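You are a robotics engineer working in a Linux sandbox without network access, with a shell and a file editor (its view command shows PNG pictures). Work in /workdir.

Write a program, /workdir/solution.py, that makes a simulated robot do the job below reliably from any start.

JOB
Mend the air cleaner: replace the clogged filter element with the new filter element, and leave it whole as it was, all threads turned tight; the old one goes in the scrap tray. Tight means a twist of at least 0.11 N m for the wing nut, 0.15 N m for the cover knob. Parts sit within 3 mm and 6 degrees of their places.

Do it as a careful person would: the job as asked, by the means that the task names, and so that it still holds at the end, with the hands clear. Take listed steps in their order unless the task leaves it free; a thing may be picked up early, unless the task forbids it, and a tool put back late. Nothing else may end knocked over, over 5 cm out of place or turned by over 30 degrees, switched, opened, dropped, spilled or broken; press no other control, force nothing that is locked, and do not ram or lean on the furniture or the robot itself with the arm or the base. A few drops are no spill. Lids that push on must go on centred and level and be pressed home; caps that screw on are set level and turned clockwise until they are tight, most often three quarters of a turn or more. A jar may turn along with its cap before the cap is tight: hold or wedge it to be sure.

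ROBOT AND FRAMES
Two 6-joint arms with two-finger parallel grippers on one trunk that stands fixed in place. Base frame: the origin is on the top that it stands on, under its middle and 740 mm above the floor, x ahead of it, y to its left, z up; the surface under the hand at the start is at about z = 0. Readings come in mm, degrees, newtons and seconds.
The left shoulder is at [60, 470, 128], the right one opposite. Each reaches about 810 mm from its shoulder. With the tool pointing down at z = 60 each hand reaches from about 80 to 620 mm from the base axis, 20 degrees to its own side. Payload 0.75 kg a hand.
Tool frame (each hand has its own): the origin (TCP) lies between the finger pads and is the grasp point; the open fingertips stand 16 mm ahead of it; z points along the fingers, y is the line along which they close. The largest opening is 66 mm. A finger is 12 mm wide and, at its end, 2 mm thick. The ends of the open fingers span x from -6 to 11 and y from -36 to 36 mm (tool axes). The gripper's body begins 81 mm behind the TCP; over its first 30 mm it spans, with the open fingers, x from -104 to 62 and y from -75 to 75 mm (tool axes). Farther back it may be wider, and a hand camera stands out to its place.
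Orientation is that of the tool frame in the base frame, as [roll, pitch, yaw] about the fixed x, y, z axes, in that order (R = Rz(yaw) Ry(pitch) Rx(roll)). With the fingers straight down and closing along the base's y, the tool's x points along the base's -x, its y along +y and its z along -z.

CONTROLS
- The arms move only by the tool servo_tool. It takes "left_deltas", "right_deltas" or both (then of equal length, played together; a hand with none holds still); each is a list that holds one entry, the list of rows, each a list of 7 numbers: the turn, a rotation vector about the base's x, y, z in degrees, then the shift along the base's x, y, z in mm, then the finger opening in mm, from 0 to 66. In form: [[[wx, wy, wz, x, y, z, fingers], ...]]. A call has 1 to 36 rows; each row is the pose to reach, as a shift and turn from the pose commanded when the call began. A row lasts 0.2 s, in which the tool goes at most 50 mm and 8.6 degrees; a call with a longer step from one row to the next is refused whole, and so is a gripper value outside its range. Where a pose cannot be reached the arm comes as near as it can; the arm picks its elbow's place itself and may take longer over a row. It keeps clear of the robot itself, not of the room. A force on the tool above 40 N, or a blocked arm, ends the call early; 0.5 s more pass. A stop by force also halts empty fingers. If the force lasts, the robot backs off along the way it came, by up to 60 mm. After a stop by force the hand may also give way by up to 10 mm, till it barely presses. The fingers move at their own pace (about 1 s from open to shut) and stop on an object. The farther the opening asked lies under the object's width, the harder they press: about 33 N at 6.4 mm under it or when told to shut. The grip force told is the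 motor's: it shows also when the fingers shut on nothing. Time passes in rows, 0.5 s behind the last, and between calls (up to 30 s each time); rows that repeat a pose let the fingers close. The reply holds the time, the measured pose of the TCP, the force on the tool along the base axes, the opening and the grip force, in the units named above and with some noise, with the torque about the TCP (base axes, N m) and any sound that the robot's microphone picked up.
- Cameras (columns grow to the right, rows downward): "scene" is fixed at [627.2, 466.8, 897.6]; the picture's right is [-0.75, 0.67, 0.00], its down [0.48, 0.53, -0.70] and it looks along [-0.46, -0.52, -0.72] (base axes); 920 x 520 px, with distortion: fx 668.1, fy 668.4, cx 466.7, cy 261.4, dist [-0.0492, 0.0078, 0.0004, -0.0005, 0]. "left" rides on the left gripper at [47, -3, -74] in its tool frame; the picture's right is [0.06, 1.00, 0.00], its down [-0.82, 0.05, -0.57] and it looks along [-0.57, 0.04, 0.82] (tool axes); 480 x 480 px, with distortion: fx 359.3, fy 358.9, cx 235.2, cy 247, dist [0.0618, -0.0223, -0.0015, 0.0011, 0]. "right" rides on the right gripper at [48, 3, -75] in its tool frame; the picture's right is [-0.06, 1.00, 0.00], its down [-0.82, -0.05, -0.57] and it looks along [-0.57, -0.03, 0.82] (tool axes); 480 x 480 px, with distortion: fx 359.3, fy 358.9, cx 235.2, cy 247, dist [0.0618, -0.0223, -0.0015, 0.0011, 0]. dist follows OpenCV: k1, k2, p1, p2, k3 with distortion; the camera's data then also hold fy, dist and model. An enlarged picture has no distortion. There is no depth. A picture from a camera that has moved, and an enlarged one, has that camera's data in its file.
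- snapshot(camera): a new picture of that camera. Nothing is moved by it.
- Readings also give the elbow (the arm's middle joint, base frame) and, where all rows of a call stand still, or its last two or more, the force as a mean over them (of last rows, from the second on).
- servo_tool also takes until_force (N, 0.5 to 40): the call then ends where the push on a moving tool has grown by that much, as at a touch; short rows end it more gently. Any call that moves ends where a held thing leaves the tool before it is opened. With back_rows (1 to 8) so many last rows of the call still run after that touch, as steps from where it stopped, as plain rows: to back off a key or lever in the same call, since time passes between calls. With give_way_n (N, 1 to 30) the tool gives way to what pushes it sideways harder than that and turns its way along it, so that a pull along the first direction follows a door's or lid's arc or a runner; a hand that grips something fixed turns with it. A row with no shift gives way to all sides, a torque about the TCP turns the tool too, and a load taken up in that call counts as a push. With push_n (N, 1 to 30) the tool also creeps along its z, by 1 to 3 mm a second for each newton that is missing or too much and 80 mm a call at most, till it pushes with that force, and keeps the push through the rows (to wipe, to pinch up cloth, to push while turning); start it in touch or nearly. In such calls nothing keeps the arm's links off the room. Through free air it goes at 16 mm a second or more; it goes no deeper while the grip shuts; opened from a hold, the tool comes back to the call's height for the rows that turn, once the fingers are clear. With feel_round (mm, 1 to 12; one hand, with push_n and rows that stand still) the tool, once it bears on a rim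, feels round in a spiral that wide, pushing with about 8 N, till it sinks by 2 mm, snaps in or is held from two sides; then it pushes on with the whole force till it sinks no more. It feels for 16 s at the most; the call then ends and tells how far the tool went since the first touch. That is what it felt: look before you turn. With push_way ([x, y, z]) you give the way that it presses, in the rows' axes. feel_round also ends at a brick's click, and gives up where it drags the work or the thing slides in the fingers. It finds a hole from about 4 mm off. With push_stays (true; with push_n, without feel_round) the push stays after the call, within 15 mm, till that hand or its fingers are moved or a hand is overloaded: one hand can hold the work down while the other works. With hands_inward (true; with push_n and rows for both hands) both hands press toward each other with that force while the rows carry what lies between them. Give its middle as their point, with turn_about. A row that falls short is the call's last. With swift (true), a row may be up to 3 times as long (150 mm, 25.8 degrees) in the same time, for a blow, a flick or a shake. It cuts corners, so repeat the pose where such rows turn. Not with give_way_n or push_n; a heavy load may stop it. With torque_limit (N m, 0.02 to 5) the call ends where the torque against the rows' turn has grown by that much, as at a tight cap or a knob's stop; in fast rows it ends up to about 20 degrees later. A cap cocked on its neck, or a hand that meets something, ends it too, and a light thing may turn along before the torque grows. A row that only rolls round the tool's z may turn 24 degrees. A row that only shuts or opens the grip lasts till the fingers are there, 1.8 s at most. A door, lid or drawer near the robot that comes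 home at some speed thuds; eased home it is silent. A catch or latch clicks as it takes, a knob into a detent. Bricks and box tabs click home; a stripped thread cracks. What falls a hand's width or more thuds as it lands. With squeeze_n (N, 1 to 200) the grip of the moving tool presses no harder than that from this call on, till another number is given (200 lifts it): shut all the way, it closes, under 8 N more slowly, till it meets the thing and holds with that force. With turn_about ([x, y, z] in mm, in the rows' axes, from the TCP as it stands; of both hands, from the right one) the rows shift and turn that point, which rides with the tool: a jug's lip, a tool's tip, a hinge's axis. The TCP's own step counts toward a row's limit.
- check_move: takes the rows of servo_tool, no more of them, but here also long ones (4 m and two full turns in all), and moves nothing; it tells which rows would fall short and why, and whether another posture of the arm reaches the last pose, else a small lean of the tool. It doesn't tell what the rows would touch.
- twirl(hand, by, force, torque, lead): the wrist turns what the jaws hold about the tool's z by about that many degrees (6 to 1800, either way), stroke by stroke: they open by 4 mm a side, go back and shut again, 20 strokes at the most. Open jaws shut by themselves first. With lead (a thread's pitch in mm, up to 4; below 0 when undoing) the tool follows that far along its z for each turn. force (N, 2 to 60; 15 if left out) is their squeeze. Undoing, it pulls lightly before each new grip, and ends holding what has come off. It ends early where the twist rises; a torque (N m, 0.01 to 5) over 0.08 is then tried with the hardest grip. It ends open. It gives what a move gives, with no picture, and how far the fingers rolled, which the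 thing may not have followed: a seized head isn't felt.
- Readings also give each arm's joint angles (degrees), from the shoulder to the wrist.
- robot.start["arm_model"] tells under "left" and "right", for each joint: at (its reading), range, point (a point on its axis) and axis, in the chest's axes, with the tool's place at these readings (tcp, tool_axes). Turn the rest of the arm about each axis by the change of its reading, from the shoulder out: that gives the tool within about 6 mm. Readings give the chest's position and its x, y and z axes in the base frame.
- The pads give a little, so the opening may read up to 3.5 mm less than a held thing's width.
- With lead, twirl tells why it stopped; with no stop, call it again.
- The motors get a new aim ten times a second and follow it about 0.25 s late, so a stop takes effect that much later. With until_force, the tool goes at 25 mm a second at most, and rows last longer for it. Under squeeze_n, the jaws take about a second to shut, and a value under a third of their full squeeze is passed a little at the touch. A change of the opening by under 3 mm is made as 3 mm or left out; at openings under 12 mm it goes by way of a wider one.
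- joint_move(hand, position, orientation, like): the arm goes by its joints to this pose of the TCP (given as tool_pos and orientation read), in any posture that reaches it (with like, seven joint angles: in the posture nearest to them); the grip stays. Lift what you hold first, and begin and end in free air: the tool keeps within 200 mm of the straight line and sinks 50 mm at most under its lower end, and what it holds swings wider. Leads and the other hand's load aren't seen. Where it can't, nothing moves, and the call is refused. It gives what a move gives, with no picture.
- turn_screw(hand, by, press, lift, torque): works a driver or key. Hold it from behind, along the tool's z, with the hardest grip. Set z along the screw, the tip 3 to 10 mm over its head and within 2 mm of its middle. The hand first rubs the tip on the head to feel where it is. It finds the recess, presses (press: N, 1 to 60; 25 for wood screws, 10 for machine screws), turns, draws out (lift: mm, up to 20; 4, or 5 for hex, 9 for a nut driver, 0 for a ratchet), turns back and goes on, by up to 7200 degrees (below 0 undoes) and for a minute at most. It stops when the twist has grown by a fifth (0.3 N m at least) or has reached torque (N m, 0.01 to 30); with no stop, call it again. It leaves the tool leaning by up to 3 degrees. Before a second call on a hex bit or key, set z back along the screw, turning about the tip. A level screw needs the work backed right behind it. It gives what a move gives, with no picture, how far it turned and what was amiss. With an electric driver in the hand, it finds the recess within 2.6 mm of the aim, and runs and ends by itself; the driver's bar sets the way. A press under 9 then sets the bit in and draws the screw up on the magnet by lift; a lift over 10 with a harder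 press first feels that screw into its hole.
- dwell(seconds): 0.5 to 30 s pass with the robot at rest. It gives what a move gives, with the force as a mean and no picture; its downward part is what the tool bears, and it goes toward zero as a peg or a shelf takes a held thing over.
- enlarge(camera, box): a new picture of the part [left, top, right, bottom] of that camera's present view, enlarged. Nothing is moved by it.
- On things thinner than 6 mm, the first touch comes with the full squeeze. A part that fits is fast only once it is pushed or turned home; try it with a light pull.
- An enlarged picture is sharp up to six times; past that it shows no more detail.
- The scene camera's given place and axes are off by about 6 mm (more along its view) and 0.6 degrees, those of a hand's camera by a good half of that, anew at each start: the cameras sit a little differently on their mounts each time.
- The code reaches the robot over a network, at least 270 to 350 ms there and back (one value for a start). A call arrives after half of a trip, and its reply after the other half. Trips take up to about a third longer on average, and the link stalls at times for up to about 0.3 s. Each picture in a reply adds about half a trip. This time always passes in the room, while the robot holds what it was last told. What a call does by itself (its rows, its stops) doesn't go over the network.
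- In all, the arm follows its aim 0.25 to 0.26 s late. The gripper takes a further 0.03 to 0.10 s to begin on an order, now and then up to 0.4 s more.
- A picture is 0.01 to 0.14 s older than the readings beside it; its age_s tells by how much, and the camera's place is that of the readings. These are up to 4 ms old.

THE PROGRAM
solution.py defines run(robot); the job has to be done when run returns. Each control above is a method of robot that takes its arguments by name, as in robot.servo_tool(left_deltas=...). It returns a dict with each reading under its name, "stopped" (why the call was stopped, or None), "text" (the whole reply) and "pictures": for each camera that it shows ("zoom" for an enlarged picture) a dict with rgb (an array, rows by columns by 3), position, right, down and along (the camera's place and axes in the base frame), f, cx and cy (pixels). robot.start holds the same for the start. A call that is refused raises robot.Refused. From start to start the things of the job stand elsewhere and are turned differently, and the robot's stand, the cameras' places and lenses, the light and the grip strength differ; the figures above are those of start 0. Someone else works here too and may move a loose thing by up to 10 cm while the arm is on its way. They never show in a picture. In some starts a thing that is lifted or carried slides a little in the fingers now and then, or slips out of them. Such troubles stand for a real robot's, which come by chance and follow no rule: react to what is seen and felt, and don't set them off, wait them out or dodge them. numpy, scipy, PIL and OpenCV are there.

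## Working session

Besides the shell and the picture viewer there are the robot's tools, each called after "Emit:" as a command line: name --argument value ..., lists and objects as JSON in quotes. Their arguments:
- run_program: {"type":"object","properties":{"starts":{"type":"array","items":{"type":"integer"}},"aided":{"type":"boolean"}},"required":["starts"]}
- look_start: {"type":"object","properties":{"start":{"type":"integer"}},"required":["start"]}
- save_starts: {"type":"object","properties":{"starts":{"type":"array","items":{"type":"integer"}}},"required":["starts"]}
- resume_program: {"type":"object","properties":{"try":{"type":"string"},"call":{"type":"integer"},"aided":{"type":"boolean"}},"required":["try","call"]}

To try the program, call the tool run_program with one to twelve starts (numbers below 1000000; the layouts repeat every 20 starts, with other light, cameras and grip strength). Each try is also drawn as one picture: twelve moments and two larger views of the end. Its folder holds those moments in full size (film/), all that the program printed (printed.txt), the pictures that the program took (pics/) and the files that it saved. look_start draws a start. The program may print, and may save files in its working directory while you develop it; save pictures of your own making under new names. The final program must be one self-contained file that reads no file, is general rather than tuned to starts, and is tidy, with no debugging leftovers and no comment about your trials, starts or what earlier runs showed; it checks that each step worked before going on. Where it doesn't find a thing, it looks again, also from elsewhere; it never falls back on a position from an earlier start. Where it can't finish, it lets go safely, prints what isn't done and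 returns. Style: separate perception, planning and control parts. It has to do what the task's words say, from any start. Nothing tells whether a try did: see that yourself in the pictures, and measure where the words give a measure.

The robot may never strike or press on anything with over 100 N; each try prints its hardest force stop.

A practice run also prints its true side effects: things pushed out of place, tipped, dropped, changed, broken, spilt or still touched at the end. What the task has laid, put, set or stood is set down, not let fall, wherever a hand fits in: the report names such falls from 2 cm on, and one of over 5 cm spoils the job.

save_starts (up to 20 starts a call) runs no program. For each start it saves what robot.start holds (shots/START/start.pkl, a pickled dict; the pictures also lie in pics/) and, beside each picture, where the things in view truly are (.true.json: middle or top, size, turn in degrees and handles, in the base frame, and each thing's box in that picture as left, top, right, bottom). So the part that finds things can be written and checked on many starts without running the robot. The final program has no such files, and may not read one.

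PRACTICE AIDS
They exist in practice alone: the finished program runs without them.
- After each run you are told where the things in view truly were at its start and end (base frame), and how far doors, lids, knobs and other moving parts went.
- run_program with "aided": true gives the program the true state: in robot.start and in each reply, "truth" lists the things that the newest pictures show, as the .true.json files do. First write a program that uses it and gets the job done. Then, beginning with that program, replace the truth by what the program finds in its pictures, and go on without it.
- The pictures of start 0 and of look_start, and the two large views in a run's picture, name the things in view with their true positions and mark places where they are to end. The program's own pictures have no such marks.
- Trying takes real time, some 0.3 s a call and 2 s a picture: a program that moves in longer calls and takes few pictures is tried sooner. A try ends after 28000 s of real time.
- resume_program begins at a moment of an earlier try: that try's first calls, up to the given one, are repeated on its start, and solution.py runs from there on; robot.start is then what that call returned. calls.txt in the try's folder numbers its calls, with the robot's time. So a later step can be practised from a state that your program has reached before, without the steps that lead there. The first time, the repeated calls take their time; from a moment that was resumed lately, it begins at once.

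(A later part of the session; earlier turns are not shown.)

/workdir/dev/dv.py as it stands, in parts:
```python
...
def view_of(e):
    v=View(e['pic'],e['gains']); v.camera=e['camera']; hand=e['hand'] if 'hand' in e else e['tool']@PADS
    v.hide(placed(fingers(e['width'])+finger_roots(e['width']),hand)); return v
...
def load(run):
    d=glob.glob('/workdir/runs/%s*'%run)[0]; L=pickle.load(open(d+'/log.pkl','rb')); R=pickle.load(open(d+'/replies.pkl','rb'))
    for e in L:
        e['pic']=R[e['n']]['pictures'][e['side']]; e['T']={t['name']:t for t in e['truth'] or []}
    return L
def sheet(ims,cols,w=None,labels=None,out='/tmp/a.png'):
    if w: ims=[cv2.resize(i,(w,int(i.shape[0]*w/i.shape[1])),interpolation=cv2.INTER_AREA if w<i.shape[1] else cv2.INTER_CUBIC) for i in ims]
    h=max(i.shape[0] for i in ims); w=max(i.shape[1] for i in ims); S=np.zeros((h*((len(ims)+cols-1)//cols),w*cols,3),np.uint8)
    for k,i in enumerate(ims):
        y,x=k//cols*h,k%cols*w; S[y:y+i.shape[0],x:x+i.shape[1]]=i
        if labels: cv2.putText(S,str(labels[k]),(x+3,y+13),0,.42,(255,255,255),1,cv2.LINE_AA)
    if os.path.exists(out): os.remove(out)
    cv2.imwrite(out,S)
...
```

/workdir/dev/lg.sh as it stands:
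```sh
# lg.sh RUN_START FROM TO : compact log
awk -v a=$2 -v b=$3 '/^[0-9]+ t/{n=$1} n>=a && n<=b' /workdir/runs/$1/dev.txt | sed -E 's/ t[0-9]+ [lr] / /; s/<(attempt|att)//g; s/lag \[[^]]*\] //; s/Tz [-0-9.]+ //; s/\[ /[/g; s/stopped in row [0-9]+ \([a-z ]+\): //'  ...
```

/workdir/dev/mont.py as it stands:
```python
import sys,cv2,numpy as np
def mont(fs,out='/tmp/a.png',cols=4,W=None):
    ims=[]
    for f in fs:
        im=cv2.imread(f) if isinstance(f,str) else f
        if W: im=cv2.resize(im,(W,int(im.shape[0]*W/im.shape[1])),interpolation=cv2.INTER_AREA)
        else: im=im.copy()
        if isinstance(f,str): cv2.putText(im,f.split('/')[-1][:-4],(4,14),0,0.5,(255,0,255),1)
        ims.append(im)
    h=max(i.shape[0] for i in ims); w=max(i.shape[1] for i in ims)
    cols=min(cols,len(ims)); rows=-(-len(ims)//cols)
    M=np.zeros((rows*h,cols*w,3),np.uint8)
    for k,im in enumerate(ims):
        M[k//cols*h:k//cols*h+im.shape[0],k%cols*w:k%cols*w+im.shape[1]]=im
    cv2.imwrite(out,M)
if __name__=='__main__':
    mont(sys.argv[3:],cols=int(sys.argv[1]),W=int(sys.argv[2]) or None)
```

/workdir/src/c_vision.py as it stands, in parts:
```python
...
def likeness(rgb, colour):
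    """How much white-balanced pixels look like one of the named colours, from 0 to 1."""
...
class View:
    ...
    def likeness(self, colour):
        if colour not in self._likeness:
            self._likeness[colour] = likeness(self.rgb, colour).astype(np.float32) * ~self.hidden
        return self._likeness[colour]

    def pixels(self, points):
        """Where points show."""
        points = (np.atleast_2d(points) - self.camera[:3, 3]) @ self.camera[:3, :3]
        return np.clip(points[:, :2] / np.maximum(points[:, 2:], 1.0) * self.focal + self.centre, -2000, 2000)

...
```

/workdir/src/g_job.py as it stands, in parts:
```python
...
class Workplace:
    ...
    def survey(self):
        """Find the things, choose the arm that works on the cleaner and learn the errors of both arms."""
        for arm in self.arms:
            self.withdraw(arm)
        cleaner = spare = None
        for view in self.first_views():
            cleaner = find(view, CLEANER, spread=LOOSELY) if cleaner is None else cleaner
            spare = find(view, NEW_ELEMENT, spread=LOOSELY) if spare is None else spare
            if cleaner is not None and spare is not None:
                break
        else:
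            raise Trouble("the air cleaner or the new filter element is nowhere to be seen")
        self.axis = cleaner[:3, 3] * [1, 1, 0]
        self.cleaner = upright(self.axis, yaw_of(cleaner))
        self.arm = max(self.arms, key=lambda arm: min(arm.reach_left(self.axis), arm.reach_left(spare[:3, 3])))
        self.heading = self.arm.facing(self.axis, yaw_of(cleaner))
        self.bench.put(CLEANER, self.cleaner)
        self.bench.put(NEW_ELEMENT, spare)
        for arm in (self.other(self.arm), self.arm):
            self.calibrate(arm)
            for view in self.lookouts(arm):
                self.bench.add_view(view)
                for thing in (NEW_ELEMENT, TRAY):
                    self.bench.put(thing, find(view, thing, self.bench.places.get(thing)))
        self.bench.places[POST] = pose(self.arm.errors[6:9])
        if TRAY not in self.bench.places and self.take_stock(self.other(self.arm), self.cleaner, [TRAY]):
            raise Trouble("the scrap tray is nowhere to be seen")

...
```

```bash
cd /workdir; sh dev/lg.sh 033_start14 647 800 170 | grep -v "find<" | grep -v -E "hover|pick<" | cut -c1-150 | head -120
```

```text
648 travel<fly<view_from [185.2 -337.9 220. ] h50 tl0.5 F [4 4 3] w 65.9  
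650 travel<fly<approach [226.7 -288.1 79.8] h89 tl0.3 F [0 2 4] w 38.9  
SEE wing nut see_on_bench<pick c0.75 s0.97 v1.00 [228.9 -288.4 -0.7] moved [-0.1 0.5 -0.4 -0. 0. -0.1] ERR [2. 0.6 -1.1] yaw -0.5 tilt 0.0/0
SEE wing nut see_on_bench<pick c0.86 s0.98 v1.00 [229. -289. -0.2] moved [0.2 -0.6 0.5 0.1 -0.1 0.2] ERR [2.2 -0.1 -0.5] yaw -0.4 tilt 0.1/0
663 grip<grasp<pick [228.5 -288.5 16.6] h89 tl0.9 F [2 3 2] w 15.4  
665 travel<fly<approach [171.8 -127.7 167.4] h98 tl0.4 F [-1 -8 -3] w 15.4  
SEE wing nut see_held<slide_on c0.82 s0.81 v0.95 [172.5 -129.1 130.5] moved [0.2 -1.9 1.2 0.1 -0. -0.2] ERR [0.7 -1.8 0.2] yaw -0.6 tilt 0.1/1
SEE wing nut see_held<slide_on c0.82 s0.80 v0.95 [172.5 -129. 130.4] moved [0.2 -1.8 1.1 0. -0. -0.2] ERR [0.6 -1.8 0.1] yaw -0.6 tilt 0.1/1
670 glide<slide_on<install [173.4 -125.5 141.9] h98 tl0.1 F [1 0 4] w 15.4  
671 glide<slide_on<install [172.2 -124.9 139.3] h98 tl0.1 F [0 0 3] w 15.4  
672 glide<slide_on<install [172.5 -125.2 136.7] h98 tl0.1 F [0 0 4] w 15.4  
673 trim<slide_on<install [173.1 -124.7 136.3] h98 tl0.3 F [0 2 2] w 15.4  
674 trim<slide_on<install [173.1 -124.8 136.2] h98 tl0.2 F [0 2 2] w 15.4  
675 trim<slide_on<install [173.4 -125. 136.1] h98 tl0.3 F [1 4 1] w 15.4  
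676 trim<slide_on<install [173.6 -125.1 136. ] h98 tl0.4 F [1 2 -1] w 15.4  
677 trim<slide_on<install [172.6 -124.9 136. ] h98 tl0.4 F [0 3 0] w 15.4  
678 trim<slide_on<install [173. -125.1 136.1] h98 tl0.5 F [2 3 -1] w 15.4  
679 glide<slide_on<install [172.9 -125.6 131.9] h98 tl0.5 F [0 1 4] w 15.4  
680 glide<slide_on<install [172.9 -125.5 127.9] h98 tl0.6 F [0 0 4] w 15.4  
681 glide<slide_on<install [172.8 -125.7 123.4] h98 tl0.6 F [1 1 4] w 15.4  
682 glide<slide_on<install [172.8 -125.8 120.6] h98 tl0.6 F [0 0 4] w 15.4  
683 glide<slide_on<install [172.9 -125.4 116.3] h98 tl0.6 F [1 0 3] w 15.4  
684 glide<slide_on<install [173.1 -125.4 113.3] h98 tl0.6 F [1 1 2] w 15.4  
685 glide<slide_on<install [173.9 -126. 109.8] h98 tl0.7 F [1 0 4] w 14.6  
686 glide<slide_on<install [173.6 -125.8 108.1] h98 tl0.7 F [2 1 10] w 14.9  
SEE wing nut see_held<slide_on c0.79 s0.87 v0.54 [173.8 -128.2 92.8] moved [0.3 -1.3 0.5 -0.5 0. 26.4] ERR [0.8 -1.9 1.4] yaw -0.3 tilt 0.8/0
SEE wing nut see_held<slide_on c0.79 s0.87 v0.55 [173.7 -128.1 92.7] moved [0.3 -1.2 0.4 -0.4 0.1 26.4] ERR [0.8 -1.8 1.3] yaw -0.2 tilt 0.7/0
688 roll<screw_tight<install [174.7 -126.9 106.8] h-82 tl0.5 F [4 9 3] w 14.6  
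689 relax<release<screw_tight [174.7 -126.9 106.9] h-82 tl0.6 F [0 -3 -3] w 14.6  
690 grip<release<screw_tight [174.2 -126.6 107. ] h-82 tl0.5 F [-1 -3 0] w 50.5  
691 travel<grasp_to_turn<screw_tight [171.2 -126.1 119.9] h98 tl0.1 F [2 4 -4] w 50.5  
SEE wing nut sight_on_stud<see_on_stud c0.84 s0.83 v0.72 [173.5 -127.4 90.6] moved [0.6 -1.1 0.3 -0. 0.1 31.5] ERR [0.6 -1.1 -0.7] yaw -0.5 tilt 0.1/0
693 travel<grasp_to_turn<screw_tight [171.8 -125.2 124.5] h-58 tl0.3 F [2 9 0] w 50.5  
694 grip<grasp_to_turn<screw_tight [171.7 -125.5 124.3] h-58 tl0.2 F [3 10 0] w 22.4  
695 glide<grasp_to_turn<screw_tight [173. -126.5 120.4] h-58 tl0.7 F [0 0 4] w 22.4  
696 glide<grasp_to_turn<screw_tight [172.2 -125.6 116.2] h-58 tl0.7 F [1 0 5] w 22.4  
697 glide<grasp_to_turn<screw_tight [172. -125.8 112. ] h-58 tl0.7 F [1 1 4] w 22.4  
698 glide<grasp_to_turn<screw_tight [172.8 -126.5 108. ] h-58 tl1.2 F [0 1 4] w 22.4  
699 grip<grasp<grasp_to_turn [174.4 -126. 107.7] h-58 tl1.4 F [1 -2 4] w 15.4  
700 roll<screw_tight<install [174.4 -126.2 107.7] h-82 tl1.3 F [0 -3 -4] w 15.4  
701 relax<release<screw_tight [174.4 -126.2 107.7] h-82 tl1.4 F [-1 -4 -2] w 15.4  
702 grip<release<screw_tight [173.9 -126. 107.7] h-82 tl1.3 F [-1 -2 -1] w 50.5  
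703 travel<grasp_to_turn<screw_tight [172.1 -125.4 121. ] h98 tl0.2 F [1 1 -6] w 50.5  
SEE wing nut sight_on_stud<see_on_stud c0.84 s0.93 v0.67 [173.2 -127.4 90.3] moved [0.4 -1.2 0.2 0.2 0.1 5.9] ERR [0.4 -1.2 -1. ] yaw -0.1 tilt 0.2/0
705 grip<grasp_to_turn<screw_tight [172. -125.2 121.4] h98 tl0.2 F [2 3 -2] w 23.5  
706 glide<grasp_to_turn<screw_tight [172.2 -125.4 117.9] h96 tl0.1 F [0 0 4] w 23.5  
707 glide<grasp_to_turn<screw_tight [173. -125.8 113.5] h96 tl0.5 F [0 1 4] w 23.5  
708 glide<grasp_to_turn<screw_tight [173.2 -125.9 110.8] h96 tl0.6 F [1 1 4] w 23.5  
709 glide<grasp_to_turn<screw_tight [171.4 -126.3 107.6] h96 tl0.3 F [0 1 4] w 23.5  
710 grip<grasp<grasp_to_turn [173.7 -126.4 107.2] h96 tl0.7 F [2 1 4] w 15.4  
711 roll<screw_tight<install [174.4 -125.8 106.3] h-82 tl0.1 F [5 11 -2] w 15.4  
712 relax<release<screw_tight [174.4 -125.9 106.4] h-82 tl0.2 F [2 2 1] w 15.4  
713 grip<release<screw_tight [173.9 -125.5 106.5] h-82 tl0.1 F [-1 -3 -2] w 50.5  
714 travel<grasp_to_turn<screw_tight [171.1 -126.4 120.6] h98 tl0.2 F [0 0 -5] w 50.5  
SEE wing nut sight_on_stud<see_on_stud c0.84 s0.92 v0.66 [173.6 -127.3 89.6] moved [0.7 -1. -0.1 0.1 0. 6.8] ERR [0.7 -1. -0.8] yaw -0.2 tilt 0.1/0
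716 grip<grasp_to_turn<screw_tight [171.1 -126.1 121.2] h98 tl0.1 F [0 2 -4] w 23.5  
717 glide<grasp_to_turn<screw_tight [172.6 -126.1 117.8] h97 tl0.6 F [0 0 3] w 23.5  
718 glide<grasp_to_turn<screw_tight [172.5 -126.8 113.5] h97 tl0.6 F [1 1 3] w 23.5  
719 glide<grasp_to_turn<screw_tight [172.3 -127. 110.3] h97 tl0.6 F [0 1 4] w 23.5  
720 glide<grasp_to_turn<screw_tight [172.5 -127.1 107.2] h97 tl0.6 F [0 0 4] w 23.5  
721 grip<grasp<grasp_to_turn [173.7 -127.1 106.9] h97 tl0.8 F [0 -2 4] w 15.4  
722 roll<screw_tight<install [174.7 -125. 106.1] h-82 tl0.4 F [4 9 -2] w 15.4  
723 relax<release<screw_tight [174.7 -125. 106.2] h-82 tl0.4 F [0 3 1] w 15.4  
724 grip<release<screw_tight [174.2 -124.5 106.3] h-82 tl0.4 F [2 3 1] w 50.5  
725 travel<grasp_to_turn<screw_tight [171.8 -126.6 118.5] h98 tl0.3 F [2 4 -5] w 50.5  
SEE wing nut sight_on_stud<see_on_stud c0.81 s0.91 v0.65 [173.2 -127.4 89. ] moved [0.4 -1.1 -0.1 0. 0.1 6.7] ERR [0.4 -1.1 -0.3] yaw -0.3 tilt 0.1/0
727 grip<grasp_to_turn<screw_tight [171.6 -126.4 120.2] h98 tl0.2 F [4 9 0] w 23.5  
728 glide<grasp_to_turn<screw_tight [172.1 -126.6 116.5] h97 tl0.4 F [0 0 2] w 23.5  
729 glide<grasp_to_turn<screw_tight [172.1 -126.2 112.7] h97 tl0.3 F [1 1 4] w 23.5  
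730 glide<grasp_to_turn<screw_tight [171.9 -126.7 109.4] h97 tl0.3 F [0 2 4] w 23.5  
731 glide<grasp_to_turn<screw_tight [173.6 -126.4 106.3] h97 tl0.7 F [1 0 4] w 23.5  
732 grip<grasp<grasp_to_turn [174. -126.7 106.1] h97 tl0.8 F [0 1 5] w 15.4  
733 roll<screw_tight<install [174.4 -125.5 105.4] h-82 tl0.4 F [6 11 -1] w 15.4  
734 relax<release<screw_tight [174.4 -125.5 105.4] h-82 tl0.3 F [-1 -4 -4] w 15.4  
735 grip<release<screw_tight [174.1 -125.1 105.6] h-82 tl0.4 F [-1 -2 -2] w 50.5  
736 travel<grasp_to_turn<screw_tight [171. -125.9 118.3] h98 tl0.2 F [1 4 -2] w 50.5  
SEE wing nut sight_on_stud<see_on_stud c0.81 s0.91 v0.64 [173.5 -127.4 88.5] moved [0.6 -1.1 -0.2 0.1 0. 8.2] ERR [0.6 -1.1 -0.9] yaw 0.2 tilt 0.1/0
738 grip<grasp_to_turn<screw_tight [170.8 -126.4 118.8] h98 tl0.1 F [-1 1 -4] w 23.5  
739 glide<grasp_to_turn<screw_tight [172.8 -125.7 114.7] h99 tl0.6 F [1 -1 5] w 23.5  
740 glide<grasp_to_turn<screw_tight [172.7 -126.5 110.4] h99 tl0.7 F [1 1 5] w 23.5  
741 glide<grasp_to_turn<screw_tight [172.3 -125.9 106.5] h99 tl0.7 F [0 0 4] w 23.5  
742 grip<grasp<grasp_to_turn [173.7 -125.7 105.8] h99 tl0.8 F [1 0 5] w 15.4  
743 roll<screw_tight<install [174.8 -126.2 104.9] h-82 tl0.6 F [5 11 -3] w 15.4  
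744 relax<release<screw_tight [174.8 -126.2 105. ] h-82 tl0.7 F [0 -1 -1] w 15.4  
745 grip<release<screw_tight [173.1 -126.3 105.2] h-82 tl0.5 F [-1 -4 -3] w 50.5  
746 travel<grasp_to_turn<screw_tight [171. -125.6 117.8] h98 tl0.2 F [2 4 -5] w 50.5  
SEE wing nut sight_on_stud<see_on_stud c0.80 s0.86 v0.63 [173.4 -127.3 87.6] moved [0.6 -1.1 -0.5 0. 0.1 6.5] ERR [0.6 -1.1 -0.7] yaw -0.5 tilt 0.1/0
748 grip<grasp_to_turn<screw_tight [170.8 -126. 119. ] h98 tl0.3 F [2 6 -2] w 23.5  
749 glide<grasp_to_turn<screw_tight [173. -125.9 115.7] h97 tl0.9 F [0 0 4] w 23.5  
750 glide<grasp_to_turn<screw_tight [172.9 -126.1 111.4] h97 tl0.9 F [0 1 4] w 23.5  
751 glide<grasp_to_turn<screw_tight [172.6 -126. 108. ] h97 tl0.7 F [1 0 4] w 23.5  
752 glide<grasp_to_turn<screw_tight [172.7 -126.2 105.7] h97 tl0.7 F [1 0 4] w 23.5  
753 grip<grasp<grasp_to_turn [173.6 -126.2 105.1] h97 tl0.9 F [1 0 6] w 15.4  
754 roll<screw_tight<install [174.8 -125.9 104.5] h-82 tl0.6 F [5 10 -1] w 15.4  
755 relax<release<screw_tight [174.8 -125.9 104.5] h-82 tl0.6 F [1 2 1] w 15.4  
756 grip<release<screw_tight [174. -126. 104.6] h-82 tl0.4 F [-1 -4 -3] w 50.5  
757 travel<grasp_to_turn<screw_tight [171.8 -126.1 117.9] h98 tl0.1 F [1 2 -5] w 50.5  
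SEE wing nut sight_on_stud<see_on_stud c0.77 s0.83 v0.63 [173.5 -127.3 87.1] moved [0.7 -1. -0.4 0.1 0.1 7.2] ERR [0.7 -1. -1.2] yaw 0.2 tilt 0.1/0
759 grip<grasp_to_turn<screw_tight [171.2 -126.1 118.9] h98 tl0.2 F [2 6 -1] w 23.5  
760 glide<grasp_to_turn<screw_tight [172.5 -126. 115.1] h97 tl0.6 F [1 -1 3] w 23.5  
761 glide<grasp_to_turn<screw_tight [172.6 -126.1 111.8] h97 tl0.6 F [-1 1 3] w 23.5  
762 glide<grasp_to_turn<screw_tight [172.6 -126.4 109.1] h97 tl0.6 F [0 2 4] w 23.5  
763 glide<grasp_to_turn<screw_tight [172.7 -126.2 105.6] h98 tl0.6 F [0 1 4] w 23.5  
764 grip<grasp<grasp_to_turn [173.6 -126.3 105. ] h98 tl0.8 F [1 -2 6] w 15.4  
765 roll<screw_tight<install [174.7 -125.6 104.4] h-82 tl0.4 F [4 7 -2] w 15.4  
766 relax<release<screw_tight [174.7 -125.6 104.4] h-82 tl0.5 F [2 0 -1] w 15.4  
767 grip<release<screw_tight [172.7 -125.4 104.4] h-83 tl0.4 F [0 -6 -3] w 50.5  
768 travel<grasp_to_turn<screw_tight [171.9 -125.9 117.6] h98 tl0.1 F [1 2 -6] w 50.5  
SEE wing nut sight_on_stud<see_on_stud c0.79 s0.86 v0.62 [173.3 -127.1 86.7] moved [0.4 -0.8 -0.4 0.1 0.1 7.1] ERR [0.4 -0.8 -0.7] yaw 0.1 tilt 0.1/0
770 grip<grasp_to_turn<screw_tight [171.6 -125.4 118.5] h98 tl0.2 F [2 6 -2] w 23.5  
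771 glide<grasp_to_turn<screw_tight [172.8 -125.2 114.5] h98 tl0.6 F [2 0 4] w 23.5  
772 glide<grasp_to_turn<screw_tight [172.6 -126.2 110.9] h97 tl0.6 F [0 1 3] w 23.5  
773 glide<grasp_to_turn<screw_tight [172.8 -125.3 108. ] h97 tl0.6 F [0 0 5] w 23.5  
774 glide<grasp_to_turn<screw_tight [172.9 -125.5 105. ] h97 tl0.6 F [1 0 4] w 23.5  
775 grip<grasp<grasp_to_turn [173.4 -125.6 104.9] h97 tl0.7 F [2 1 5] w 15.4  
776 roll<screw_tight<install [174.7 -126.4 104.2] h-82 tl0.3 F [6 10 0] w 15.4  
777 relax<release<screw_tight [174.7 -126.4 104.2] h-82 tl0.1 F [1 4 0] w 15.4  
778 grip<release<screw_tight [174.1 -126.5 104.2] h-82 tl0.2 F [-1 -2 -3] w 50.5  
779 travel<grasp_to_turn<screw_tight [171.7 -125.8 116.6] h98 tl0.2 F [1 1 -5] w 50.5  
SEE wing nut sight_on_stud<see_on_stud c0.78 s0.87 v0.62 [173.4 -127.5 86.3] moved [0.5 -1.2 -0.2 0.1 0. 7.4] ERR [0.5 -1.2 -0. ] yaw -0.6 tilt 0.1/0
```

```bash
cd /workdir; awk '/^[0-9]+ t/{n=$1} n>=800 && n<=1144' runs/033_start14/dev.txt | grep -E "roll|wind|SEE|!!!" | sed -E 's/ t[0-9]+ [lr] / /; s/<(attempt|att|install)//g; s/lag \[[^]]*\] //; s/\[ /[/g; s/c[0-9.]+ s([0-9.]+) v[0-9.]+/s\1/; s/stopped in row [0-9]+ \([a-z ]+\): //; s/<screw_tight//' | awk '/wind/{for(i=1;i<=NF;i++) if($i=="Tz") t=$(i+1); for(i=1;i<=NF;i++) if($i ~ /^h-?[0-9]/) h=$i; printf "%s:%s ", h, t; next}{print "\n" substr($0,1,150)}' | grep -v '^$' | head -70
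```

```text
SEE wing nut sight_on_stud<see_on_stud s0.86 [173.4 -127.3 84.9] moved [0.6 -1. -0.6 0.1 0. 6.5] ERR [0.6 -1. -0.5] yaw -0.5 tilt 0.1/0
809 roll [174.7 -125.6 101.9] h-82 tl0.2 F [4 8 -1] Tz 0.02 w 15.4  
SEE wing nut sight_on_stud<see_on_stud s0.86 [173.4 -127.5 84.6] moved [0.6 -1.2 -0.4 0. 0. 7.2] ERR [0.6 -1.2 0.3] yaw 0.2 tilt 0.0/0
819 roll [174.4 -124.7 102.6] h-82 tl0.3 F [5 11 0] Tz 0.07 w 14.6  
SEE wing nut sight_on_stud<see_on_stud s0.79 [173.3 -127.8 84.3] moved [0.4 -1.5 -0.2 0.1 0.1 30.9] ERR [0.4 -1.5 -0.1] yaw -0.1 tilt 0.1/0
832 roll [174.3 -125.2 102.1] h-81 tl1.4 F [1 0 -2] Tz 0.19 w 14.6  
SEE wing nut sight_on_stud<see_on_stud s0.78 [173.5 -127.6 84.5] moved [0.6 -1.3 0.1 0.1 0.1 30.6] ERR [0.7 -1.3 0.1] yaw -0.4 tilt 0.1/0
845 roll [174. -125.4 102.3] h-81 tl1.2 F [0 0 -3] Tz 0.16 w 14.6  
SEE wing nut sight_on_stud<see_on_stud s0.79 [173.4 -127.5 84.4] moved [0.6 -1.3 0.1 0. 0.1 30.3] ERR [0.6 -1.3 0. ] yaw -0.7 tilt 0.1/0
858 roll [174.1 -125.1 102. ] h-82 tl1.7 F [1 -4 -2] Tz 0.1 w 14.6  
SEE wing nut sight_on_stud<see_on_stud s0.74 [173.6 -127.7 84.5] moved [0.7 -1.5 0.3 0.1 -0. 30.1] ERR [0.7 -1.5 0.1] yaw 0.1 tilt 0.1/0
870 roll [174. -125.4 102.3] h-81 tl1.5 F [2 2 0] Tz 0.1 w 14.6  
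SEE wing nut sight_on_stud<see_on_stud s0.79 [173.3 -127.5 84.1] moved [0.5 -1.2 0. 0. 0.1 29.8] ERR [0.5 -1.2 -0.2] yaw -0.2 tilt 0.1/0
883 roll [174.1 -125.3 102.3] h-81 tl1.4 F [1 -3 -3] Tz 0.16 w 14.6  
SEE wing nut sight_on_stud<see_on_stud s0.80 [173.3 -127.4 84.1] moved [0.5 -1.2 0.1 0.1 0.1 29.6] ERR [0.5 -1.2 -0.2] yaw -0.4 tilt 0.1/0
896 roll [174.3 -126.1 102.3] h-81 tl1.6 F [0 -4 -2] Tz 0.13 w 14.6  
SEE wing nut sight_on_stud<see_on_stud s0.81 [173.4 -127.7 84.3] moved [0.5 -1.4 0.3 0.1 0.1 29.4] ERR [0.6 -1.4 -0.1] yaw -0.6 tilt 0.1/0
909 roll [174.4 -125.5 101.5] h-81 tl1.0 F [2 0 -4] Tz 0.16 w 14.6  
SEE wing nut sight_on_stud<see_on_stud s0.76 [173.5 -127.7 84.4] moved [0.7 -1.5 0.4 0.1 -0. 29.2] ERR [0.7 -1.5 0.1] yaw -0.8 tilt 0.1/0
922 roll [174.2 -125.8 102. ] h-81 tl1.3 F [0 -2 -3] Tz 0.15 w 14.6  
SEE wing nut sight_on_stud<see_on_stud s0.79 [173.5 -127.4 84.3] moved [0.6 -1.1 0.3 0.1 -0. 29.2] ERR [0.6 -1.1 -0. ] yaw 0.2 tilt 0.1/0
934 roll [174.2 -125.8 101.7] h-81 tl1.6 F [0 -4 -2] Tz 0.12 w 14.6  
SEE wing nut sight_on_stud<see_on_stud s0.77 [173.2 -127.4 84.3] moved [0.4 -1.1 0.3 0. 0.1 29. ] ERR [0.4 -1.1 -0.1] yaw 0.0 tilt 0.1/0
946 roll [174.1 -125. 101.9] h-82 tl1.4 F [2 3 1] Tz 0.06 w 14.6  
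SEE wing nut sight_on_stud<see_on_stud s0.81 [173.4 -127.6 84.2] moved [0.5 -1.3 0.2 0.1 0.1 28.8] ERR [0.5 -1.3 -0.1] yaw -0.2 tilt 0.1/0
959 roll [174.2 -125.7 101.6] h-82 tl2.0 F [-1 -7 -4] Tz 0.17 w 14.6  
SEE wing nut sight_on_stud<see_on_stud s0.83 [173.4 -127.4 84.4] moved [0.6 -1.1 0.4 -0. 0.1 28.7] ERR [0.6 -1.1 0. ] yaw -0.3 tilt 0.1/0
972 roll [174.5 -125.6 102.1] h-82 tl1.7 F [-2 -4 -3] Tz 0.14 w 14.6  
SEE wing nut sight_on_stud<see_on_stud s0.78 [173.2 -127.4 84.2] moved [0.4 -1.1 0.2 0. 0. 28.7] ERR [0.4 -1.1 -0.2] yaw -0.3 tilt 0.0/0
985 roll [174.1 -124.1 102.4] h-82 tl1.3 F [2 0 -3] Tz 0.03 w 14.6  
SEE wing nut sight_on_stud<see_on_stud s0.79 [173.3 -127.7 84.1] moved [0.5 -1.4 0.1 0.1 0.1 28.6] ERR [0.5 -1.4 -0.2] yaw -0.4 tilt 0.1/0
998 roll [174.1 -125.8 101.9] h-82 tl1.5 F [0 -4 -4] Tz 0.12 w 14.6  
SEE wing nut sight_on_stud<see_on_stud s0.77 [173.4 -127.7 84.1] moved [0.5 -1.5 0.1 0.1 0. 28.5] ERR [0.5 -1.5 -0.2] yaw -0.5 tilt 0.1/0
1011 roll [174.2 -125.3 102.4] h-82 tl1.1 F [2 1 -2] Tz 0.11 w 14.6  
SEE wing nut sight_on_stud<see_on_stud s0.79 [173.1 -127.5 84.3] moved [0.2 -1.2 0.3 0.1 0.1 28.4] ERR [0.2 -1.2 -0.1] yaw -0.6 tilt 0.1/0
1024 roll [174.3 -125.7 102.3] h-82 tl1.2 F [0 -1 -4] Tz 0.13 w 14.6  
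SEE wing nut sight_on_stud<see_on_stud s0.78 [173.1 -127.6 84.3] moved [0.3 -1.3 0.3 0.1 0.1 28.2] ERR [0.3 -1.3 -0.1] yaw -0.8 tilt 0.1/0
1037 roll [174.1 -125.3 102.2] h-82 tl1.3 F [1 1 -4] Tz -0.01 w 14.6  
SEE wing nut sight_on_stud<see_on_stud s0.83 [173.4 -127.5 84.5] moved [0.6 -1.2 0.5 0.1 0.1 28.2] ERR [0.6 -1.2 0.1] yaw 0.2 tilt 0.1/0
1050 roll [174.2 -125.5 102. ] h-82 tl2.1 F [-2 -8 -4] Tz 0.08 w 14.6  
SEE wing nut sight_on_stud<see_on_stud s0.78 [173.5 -127.4 84.1] moved [0.7 -1.1 0.1 0. 0. 28.2] ERR [0.7 -1.1 -0.3] yaw 0.2 tilt 0.1/0
1063 roll [174.2 -125. 101.6] h-82 tl1.8 F [1 0 -2] Tz 0.14 w 14.6  
SEE wing nut sight_on_stud<see_on_stud s0.82 [173.1 -127.5 84.1] moved [0.3 -1.3 0.1 0.1 0. 28. ] ERR [0.3 -1.3 -0.2] yaw -0.0 tilt 0.1/0
1076 roll [174.5 -126.2 102.2] h-82 tl1.5 F [0 -3 -5] Tz 0.15 w 14.6  
SEE wing nut sight_on_stud<see_on_stud s0.80 [173.3 -127.5 84.1] moved [0.5 -1.3 0.1 0.1 0.1 27.9] ERR [0.5 -1.3 -0.3] yaw -0.1 tilt 0.1/0
1089 roll [174.1 -125.2 101.8] h-82 tl1.2 F [1 3 -1] Tz 0.09 w 14.6  
SEE wing nut sight_on_stud<see_on_stud s0.79 [173.3 -127.5 84.1] moved [0.5 -1.2 0.1 0.1 0. 27.7] ERR [0.5 -1.3 -0.2] yaw -0.3 tilt 0.1/0
1102 roll [173.9 -124.9 102.3] h-82 tl1.2 F [2 1 -2] Tz 0.09 w 14.6  
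SEE wing nut sight_on_stud<see_on_stud s0.84 [173.4 -127.5 84.2] moved [0.6 -1.2 0.2 0. 0.1 27.7] ERR [0.6 -1.2 -0.1] yaw -0.3 tilt 0.1/0
1115 roll [174.5 -126.5 102.1] h-82 tl1.6 F [-1 -5 -6] Tz 0.14 w 14.6  
SEE wing nut sight_on_stud<see_on_stud s0.79 [173.4 -127.5 84.1] moved [0.6 -1.2 0.1 0. 0.1 27.6] ERR [0.6 -1.3 -0.2] yaw -0.4 tilt 0.1/0
1128 roll [173.8 -126.5 101.6] h89 tl0.6 F [-1 -3 -1] Tz -0.09 w 14.6 the torque grew by the amount asked; the commanded pose is now the measured one 
h87:0.19 h84:0.21 h80:0.21 h76:0.25 h71:0.19 h68:0.27 h64:0.3 h60:0.3 h57:0.3 h53:0.41 
SEE wing nut sight_on_stud<seek_on_stud s0.87 [173.1 -126.9 83.1] moved [0.3 -0.6 -0.9 0.1 0.1 -0.4] ERR [0.3 -0.6 -1.3] yaw -0.4 tilt 0.2/0
```

```bash
cd /workdir; awk '/STEP scrap/{f=1} f' runs/033_start13/dev.txt | grep -E "SEE (scrap|clog)|!!!|set_down" | grep -v -E "hover|glide" | sed -E 's/ t[0-9]+ ([lr]) / \1 /; s/<(attempt|att|scrap)//g; s/lag \[[^]]*\] //; s/\[ /[/g; s/ filter element//; s/Tz [-0-9.]+ //' | cut -c1-170 | head -40; grep frame runs/033_start13/dev.txt
```

```text
SEE scrap tray find<take_stock c0.99 s0.93 v1.00 [241.6 -285.5 -1.4] moved [8.5 11.5 -1.4 -0.2 -0.1 0.1] ERR [-1.8 -1.2 -1.4] yaw -0.1 tilt 0.2/0
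!!! SURPRISE checked<pick view 1176 cells 7 at [344.29 7.86] near [241.64 -1.29 -1.09]
SEE scrap tray find<take_stock c0.84 s0.88 v0.26 [424.8 -86.3 0. ] moved [52.5 -10.2 0. -0. -0. -78.9] ERR [181. 198.3 0. ] yaw -79.0 tilt 0.0/0
SEE clogged find<take_stock c0.71 s0.76 v1.00 [241.2 -3. -0.6] moved [1.1 6.2 -0.6 -0.1 -0. -2. ] ERR [-0.7 -0.8 -0.6] yaw -1.7 tilt 0.1/0
SEE scrap tray find<take_stock c0.59 s0.70 v0.47 [385.6 70. 0.1] moved [21.1 14.4 0.1 0. 0. 11.2] ERR [141.5 354.4 0.1] yaw 11.1 tilt 0.0/0
SEE scrap tray find<take_stock c0.99 s0.93 v0.98 [241.8 -286. -1.1] moved [2.9 15.5 -1.1 -0.2 -0. -0.2] ERR [-1.6 -1.8 -1.1] yaw -0.2 tilt 0.2/0
SEE clogged see_on_bench<pick c0.72 s0.93 v1.00 [242.3 -2.4 -0.8] moved [1.1 0.6 -0.2 -0.1 0. 2. ] ERR [0.4 -0.1 -0.8] yaw 0.2 tilt 0.1/0
SEE clogged see_on_bench<pick c0.76 s0.98 v1.00 [242.4 -2.2 -1.4] moved [0.1 0.2 -0.6 0.4 0. 0. ] ERR [0.5 -0.1 -1.4] yaw 0.2 tilt 0.3/0
SEE clogged see_held<set_down c0.74 s0.97 v0.98 [240.1 -285.7 21. ] moved [-0. -0.7 -0.3 1. 0. -0.1] ERR [-0.2 -0.8 -3. ] yaw -0.2 tilt 0.8/0
SEE clogged see_held<set_down c0.74 s0.97 v0.97 [240.1 -286.1 21.1] moved [-0. -1.1 -0.2 0.4 0. -0.1] ERR [-0.2 -1. -2.9] yaw -0.2 tilt 0.2/0
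1211 r relax<release<set_down [241.3 -284.5 52.6] h90 tl0.1 F [2 2 -3] w 44.9  
1212 r grip<release<set_down [241.2 -284.2 52.6] h90 tl0.1 F [-2 -2 0] w 65.8  
1213 r rise<set_down [238.5 -283.7 91.4] h90 tl0.1 F [1 0 -6] w 65.8  
SEE clogged see_on_bench<set_down c0.78 s0.99 v1.00 [241.2 -284.1 1.7] moved [-0.1 1.2 -1.3 -0. 0. -0.1] ERR [-0.1 0.1 -2.3] yaw -0.0 tilt 0.0/0
SEE scrap tray find<take_stock c0.83 s0.95 v1.00 [241.7 -285.5 -1.2] moved [10.6 13.4 -1.2 -0.3 -0.1 0.2] ERR [-1.7 -1.3 -1.2] yaw -0.0 tilt 0.3/0
SEE clogged see_on_bench<pick c0.77 s1.00 v1.00 [241.1 -284.3 1.6] moved [-0.2 -0.2 -0.1 -0. 0. 0. ] ERR [-0.2 -0.2 -2.4] yaw 0.0 tilt 0.0/0
SEE clogged see_on_bench<pick c0.75 s0.96 v1.00 [241.1 -283.9 1.3] moved [0.1 0.4 -0.3 0.2 0. 0. ] ERR [-0.2 0.1 -2.7] yaw 0.0 tilt 0.3/0
SEE clogged see_held<set_down c0.74 s0.93 v0.98 [240.8 -283.8 22.3] moved [-0. -0.8 -0.6 1.4 0. -0. ] ERR [-0.6 -0. -2.7] yaw 0.2 tilt 1.2/1
SEE clogged see_held<set_down c0.74 s0.90 v0.98 [240.8 -284.5 22.5] moved [-0. -1.5 -0.4 0.3 0. -0.1] ERR [-0.6 -0.4 -2.5] yaw 0.2 tilt 0.2/1
1244 r relax<release<set_down [242.1 -284. 53.3] h90 tl0.8 F [3 0 0] w 44.9  
1245 r grip<release<set_down [241.2 -283.3 53.5] h90 tl0.8 F [3 2 -1] w 65.8  
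1246 r rise<set_down [239.9 -282.4 94.3] h90 tl0.9 F [0 2 -6] w 65.8  
SEE clogged see_on_bench<set_down c0.78 s0.99 v1.00 [241.4 -282.5 1.7] moved [-1.4 1.6 -1. -0. 0. -0.1] ERR [-1. -0.3 -2.3] yaw -0.0 tilt 0.0/0
SEE scrap tray find<take_stock c0.83 s0.94 v1.00 [241.3 -285.6 -1.7] moved [10.4 13.9 -1.7 -0.3 -0. 0.1] ERR [-2. -1.4 -1.7] yaw 0.1 tilt 0.3/0
SEE clogged see_on_bench<pick c0.77 s0.96 v1.00 [241.6 -282.7 1.5] moved [0.2 -0.2 -0.2 0. 0. -0. ] ERR [-0.8 -0.5 -2.5] yaw -0.0 tilt 0.0/0
SEE clogged see_on_bench<pick c0.77 s0.96 v1.00 [241.7 -282.4 1.2] moved [0.1 0.3 -0.4 0.2 0. 0. ] ERR [-0.6 -0.3 -2.8] yaw 0.0 tilt 0.3/0
SEE clogged see_held<set_down c0.76 s0.98 v0.98 [239.9 -285.9 21. ] moved [-0.1 -1.2 -0.2 2.1 0.1 0.1] ERR [-0.4 -0.5 -3. ] yaw 0.2 tilt 1.9/2
SEE clogged see_held<set_down c0.75 s0.80 v0.98 [240. -287.2 21.5] moved [0. -2.5 0.2 0.3 -0. 0.2] ERR [-0.3 -1. -2.5] yaw 0.3 tilt 0.2/2
1278 r relax<release<set_down [241.2 -284.3 55.1] h90 tl0.2 F [2 2 0] w 44.9  
1279 r grip<release<set_down [241. -284.1 55.2] h90 tl0.3 F [3 2 -2] w 65.8  
1280 r rise<set_down [239.5 -283.7 94. ] h90 tl0.3 F [1 1 -6] w 65.8  
SEE clogged see_on_bench<set_down c0.77 s0.98 v1.00 [241.1 -283.9 1.7] moved [-0.3 0.7 -0.7 -0. 0. -0.4] ERR [-0.2 -0.7 -2.3] yaw -0.3 tilt 0.0/0
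!!! TROUBLE scrap<mend the clogged does not get into the tray
SEE scrap tray find<take_stock c0.83 s0.93 v1.00 [241.7 -285.7 -1.5] moved [10.4 13.8 -1.5 -0.3 -0.1 -0.1] ERR [-1.7 -1.4 -1.5] yaw -0.0 tilt 0.3/0
SEE clogged find<take_stock c0.85 s0.68 v1.00 [240.6 -283.6 0.4] moved [4. 5.3 0.4 -0. -0. 1.2] ERR [-0.7 -0.4 -3.6] yaw 0.9 tilt 0.0/0
SEE clogged find<take_stock c0.57 s0.77 v1.00 [240.2 -283.8 1.3] moved [-4.6 6.1 1.3 0.1 0. -0.9] ERR [-1.1 -0.7 -2.7] yaw -1.2 tilt 0.1/0
SEE clogged find<take_stock c0.82 s0.77 v1.00 [240.2 -283.1 0.5] moved [4.5 -2.6 0.5 -0. -0. 1.4] ERR [-1.1 0.1 -3.5] yaw 1.1 tilt 0.0/0
SEE scrap tray find<take_stock c0.83 s0.95 v1.00 [241.5 -285.6 -1.2] moved [10.5 13.7 -1.2 -0.2 -0.1 -0. ] ERR [-1.8 -1.3 -1.2] yaw -0.0 tilt 0.2/0
SEE clogged see_on_bench<pick c0.77 s1.00 v0.99 [241.2 -284.1 1.5] moved [1. -1. 1. 0. 0. -1.4] ERR [-0.2 -0.9 -2.5] yaw -0.3 tilt 0.0/0
SEE clogged see_on_bench<pick c0.76 s0.96 v1.00 [241.2 -283.4 1.1] moved [0. 0.7 -0.4 0.3 0. 0. ] ERR [-0.1 -0.3 -2.9] yaw -0.3 tilt 0.3/0
frame [-6.06 16.31 0. 0. 0. -0.12]
```

```bash
cd /workdir; cat dev/dv.py | head -70; cat dev/t_see.py; ls runs/033_start13/ runs/033_start13/pics | head -20
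```

```text
"""dev helpers on top of src"""
import sys,glob,json,pickle,os
sys.path.insert(0,'/workdir/dev')
for f in sorted(glob.glob('/workdir/src/[a-y]_*.py')): exec(compile(open(f).read(),f,'exec'),globals())
np.set_printoptions(precision=2, suppress=True, linewidth=200)
from mont import mont
def pic(f):
    d=json.load(open(f[:-4]+'.json')); d['rgb']=cv2.imread(f)[:,:,::-1].copy(); return d
def overlay(view,pieces,S=2,reach=3,box=None):
    im=cv2.resize(np.clip(view.rgb,0,255).astype(np.uint8)[:,:,::-1].copy(),None,fx=S,fy=S,interpolation=cv2.INTER_CUBIC)
    e=visible_edges(view,pieces)
    if len(e.piece):
        o=edge_offsets(view,pieces,e,reach)
        for p,n,d in zip(e.pixel,e.normal,o):
            q=lambda x: tuple(np.round(((x+.5)*S-.5)*8).astype(int))
            if np.isfinite(d): cv2.line(im,q(p),q(p+n*d*4),(0,255,255),1,cv2.LINE_AA,3)
            cv2.circle(im,q(p),8,(255,0,255) if np.isfinite(d) else (255,255,0),-1,cv2.LINE_AA,3)
    if box is not None: im=im[box[1]*S:box[3]*S,box[0]*S:box[2]*S]
    return im
def crop(view,pieces,size=300,pad=12):
    q=view.pixels(corners_of(pieces)); c=(q.max(0)+q.min(0))/2; r=int(min(240,(q.max(0)-q.min(0)).max()/2+pad)); S=3 if r<100 else 2 if r<170 else 1
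    return cv2.resize(cv2.getRectSubPix(overlay(view,pieces,S=S),(2*S*r,2*S*r),tuple(c*S)),(size,size),interpolation=cv2.INTER_AREA)
def view_of(e):
    v=View(e['pic'],e['gains']); v.camera=e['camera']; hand=e['hand'] if 'hand' in e else e['tool']@PADS
    v.hide(placed(fingers(e['width'])+finger_roots(e['width']),hand)); return v
def bundle(items,make,p0,sp,spv,rounds=(6,3,2,2),verbose=True):
    """items: list of (view,ctx,hidden); make(p,ctx,v)->pieces. Shared p, per-view v."""
    p0=np.array(p0,float); p=p0.copy(); sp=np.array(sp,float); spv=np.array(spv,float); V=[np.zeros(len(spv)) for _ in items]; n=len(p)
    for reach in rounds:
        H=np.diag(sp**-2.); g=-(p-p0)/sp**2; st=[]
        for k,(view,ctx) in enumerate(items):
            f=fit_outlines(view,lambda v:make(p,ctx,v),spv,(8,6,4,reach) if reach==rounds[0] else (reach,),V[k]); V[k]=f.values; st.append(f)
            if f.count<20: continue
            P=make(p,ctx,V[k]); e=visible_edges(view,P); o=edge_offsets(view,P,e,reach); s=np.isfinite(o)
            first=np.cumsum([0]+[len(x.points) for x in P])[e.piece]
            def out(x):
                c=view.pixels(np.vstack([q.points for q in make(x[:n],ctx,x[n:])])); sh=e.share[:,None]
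                return np.sum((c[first+e.start]*(1-sh)+c[first+e.end]*sh-e.pixel)*e.normal,1)[s]
            x=np.r_[p,V[k]]; J=np.array([out(x+.02*d)/.02 for d in np.eye(len(x))]).T; w=1/(1+(o[s]/(reach/3))**2)**2
            A=J.T*w@J; b=J.T*w@o[s]; A[n:,n:]+=np.diag(spv**-2.); b[n:]-=V[k]/spv**2
            Ai=np.linalg.inv(A[n:,n:]); H+=A[:n,:n]-A[:n,n:]@Ai@A[n:,:n]; g+=b[:n]-A[:n,n:]@Ai@b[n:]
        p=p+np.linalg.solve(H,g)
        if verbose: print('p',p,'err %.3f sup %.2f'%(np.median([f.error for f in st]),np.median([f.support for f in st])))
    if verbose: print('sd',np.sqrt(np.diag(np.linalg.inv(H))))
    return p,V,st
def toolpose(r,side): return pose(r[side+'_tool_pos'],Rotation.from_euler('xyz',r[side+'_orientation'],degrees=True).as_matrix())
def load(run):
    d=glob.glob('/workdir/runs/%s*'%run)[0]; L=pickle.load(open(d+'/log.pkl','rb')); R=pickle.load(open(d+'/replies.pkl','rb'))
    for e in L:
        e['pic']=R[e['n']]['pictures'][e['side']]; e['T']={t['name']:t for t in e['truth'] or []}
    return L
def sheet(ims,cols,w=None,labels=None,out='/tmp/a.png'):
    if w: ims=[cv2.resize(i,(w,int(i.shape[0]*w/i.shape[1])),interpolation=cv2.INTER_AREA if w<i.shape[1] else cv2.INTER_CUBIC) for i in ims]
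    h=max(i.shape[0] for i in ims); w=max(i.shape[1] for i in ims); S=np.zeros((h*((len(ims)+cols-1)//cols),w*cols,3),np.uint8)
    for k,i in enumerate(ims):
        y,x=k//cols*h,k%cols*w; S[y:y+i.shape[0],x:x+i.shape[1]]=i
        if labels: cv2.putText(S,str(labels[k]),(x+3,y+13),0,.42,(255,255,255),1,cv2.LINE_AA)
    if os.path.exists(out): os.remove(out)
    cv2.imwrite(out,S)
def bgr(e): return np.ascontiguousarray(e['pic']['rgb'][:,:,::-1])
def ortho(e,P,z,rx,ry,S=6,plane=None):
    """picture rectified on the level z of pose P, with 10 mm grid ticks"""
    v=View(e['pic'],e['gains']); xs=np.arange(-rx,rx,1/S); ys=np.arange(ry,-ry,-1/S); X,Y=np.meshgrid(xs,ys)
    pts=np.c_[X.ravel(),Y.ravel(),np.full(X.size,z)] if plane is None else np.c_[X.ravel(),np.zeros(X.size),Y.ravel()+z]
    px=v.pixels(carried(inverse(e['camera'])@P,pts)).reshape(*X.shape,2).astype(np.float32)
    im=np.clip(cv2.remap(v.rgb,px,None,cv2.INTER_CUBIC),0,255).astype(np.uint8)[:,:,::-1].copy()
    for x in range(-int(rx)//5*5,int(rx)+1,5):
        for y in range(-int(ry)//5*5,int(ry)+1,5): cv2.circle(im,(int((x+rx)*S),int((ry-y)*S)),2 if x%10==0 and y%10==0 else 1,(255,0,255) if x and y else (0,255,255),-1)
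    return im
"""redo the logged locate calls offline: t_see.py runprefix namepart callerpart [max]"""
from dv import *
NAMES={p.name:p for p in (KNOB,COVER,NUT,WASHER,SEAL,SLEEVE,OLD_ELEMENT,NEW_ELEMENT)}
ims=[];lab=[]; quiet=os.environ.get('Q')
for d in sorted(glob.glob('/workdir/runs/%s*'%sys.argv[1])):
    L=load(os.path.basename(d)+'/'[:0]) if False else None
    L=pickle.load(open(d+'/log.pkl','rb')); R=pickle.load(open(d+'/replies.pkl','rb')); C=pickle.load(open(d+'/bench.pkl','rb'))['cleaner']
    for e in L:
        e['pic']=R[e['n']]['pictures'][e['side']]; T={t['name']:t for t in e['truth'] or []}
        for name,guess,P,q,a,k in e['seen']:
            if sys.argv[2] not in name or sys.argv[3] not in e['by'] or name not in NAMES: continue
            p=NAMES[name]; v=view_of(e)
            if 'on_stud' in e['by'].split('<')[0]: v.hide(placed(stud(guess[2,3]+(8 if p is NUT else p.height)),C))
            if 'sleeve' in e['by'].split('<')[0]: v.hide(placed(stud(26),C))
            r=locate(v,p.shape,guess,*a,**k); t=T.get('air cleaner cover' if p is COVER else name); err=''
            if t: F=inverse(e['frame'])@r.pose; err='%s yaw %.1f tilt %.1f/%s'%(np.round(carried(F,[0,0,p.height/2])-t['centre'],1),wrapped(yaw_of(F)-t['yaw'],p.period) if p.period else 0,tilt_of(F),t.get('tilt'))
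            if not quiet or min(r[1:3])<float(quiet):
                print(d[-8:],e['n'],name[:8],e['by'].split('<')[0],'c%.2f s%.2f v%.2f'%r[1:],err)
                ims.append(crop(v,placed(p.shape,r.pose),260)); lab.append('%s %d c%.2f s%.2f'%(d[-7:],e['n'],*r[1:3]))
n=int(sys.argv[4]) if len(sys.argv)>4 else 12
if ims: ix=np.unique(np.linspace(0,len(ims)-1,n).astype(int)); sheet([ims[i] for i in ix],6,labels=[lab[i] for i in ix])
runs/033_start13/:
bench.pkl
calls.txt
dev.txt
film
film.png
log.pkl
pics
printed.txt
replies.pkl
solution.py

runs/033_start13/pics:
000_left.json
000_left.png
000_right.json
000_right.png
000_scene.json
000_scene.png
006_scene.json
```

```bash
cd /workdir/dev; cat > t_sur.py <<'EOF'
from dv import *
ims=[];lab=[]
for a in sys.argv[1:]:
    run,n,x,y=a.split(':'); L=load(run); e=next(e for e in L if e['n']==int(n)); v=view_of(e)
    im=np.clip(v.rgb,0,255).astype(np.uint8)[:,:,::-1].copy(); m=(v.likeness('wood')<.5)&~v.hidden
    c,_=cv2.findContours(m.astype(np.uint8),cv2.RETR_LIST,cv2.CHAIN_APPROX_NONE); cv2.drawContours(im,c,-1,(255,255,0),1)
    cv2.circle(im,tuple(int(q) for q in v.pixels([float(x),float(y),0])[0]),10,(255,0,255),2); ims.append(im); lab.append(a)
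sheet(ims,3,w=400,labels=lab)
EOF
python3 t_sur.py 033_start13:474:339:35 033_start13:564:330:75 033_start3:520:372:-24 033_start3:176:433:276 033_start3:642:102:174 033_start3:1130:167:178
```

```text
(no output)
```

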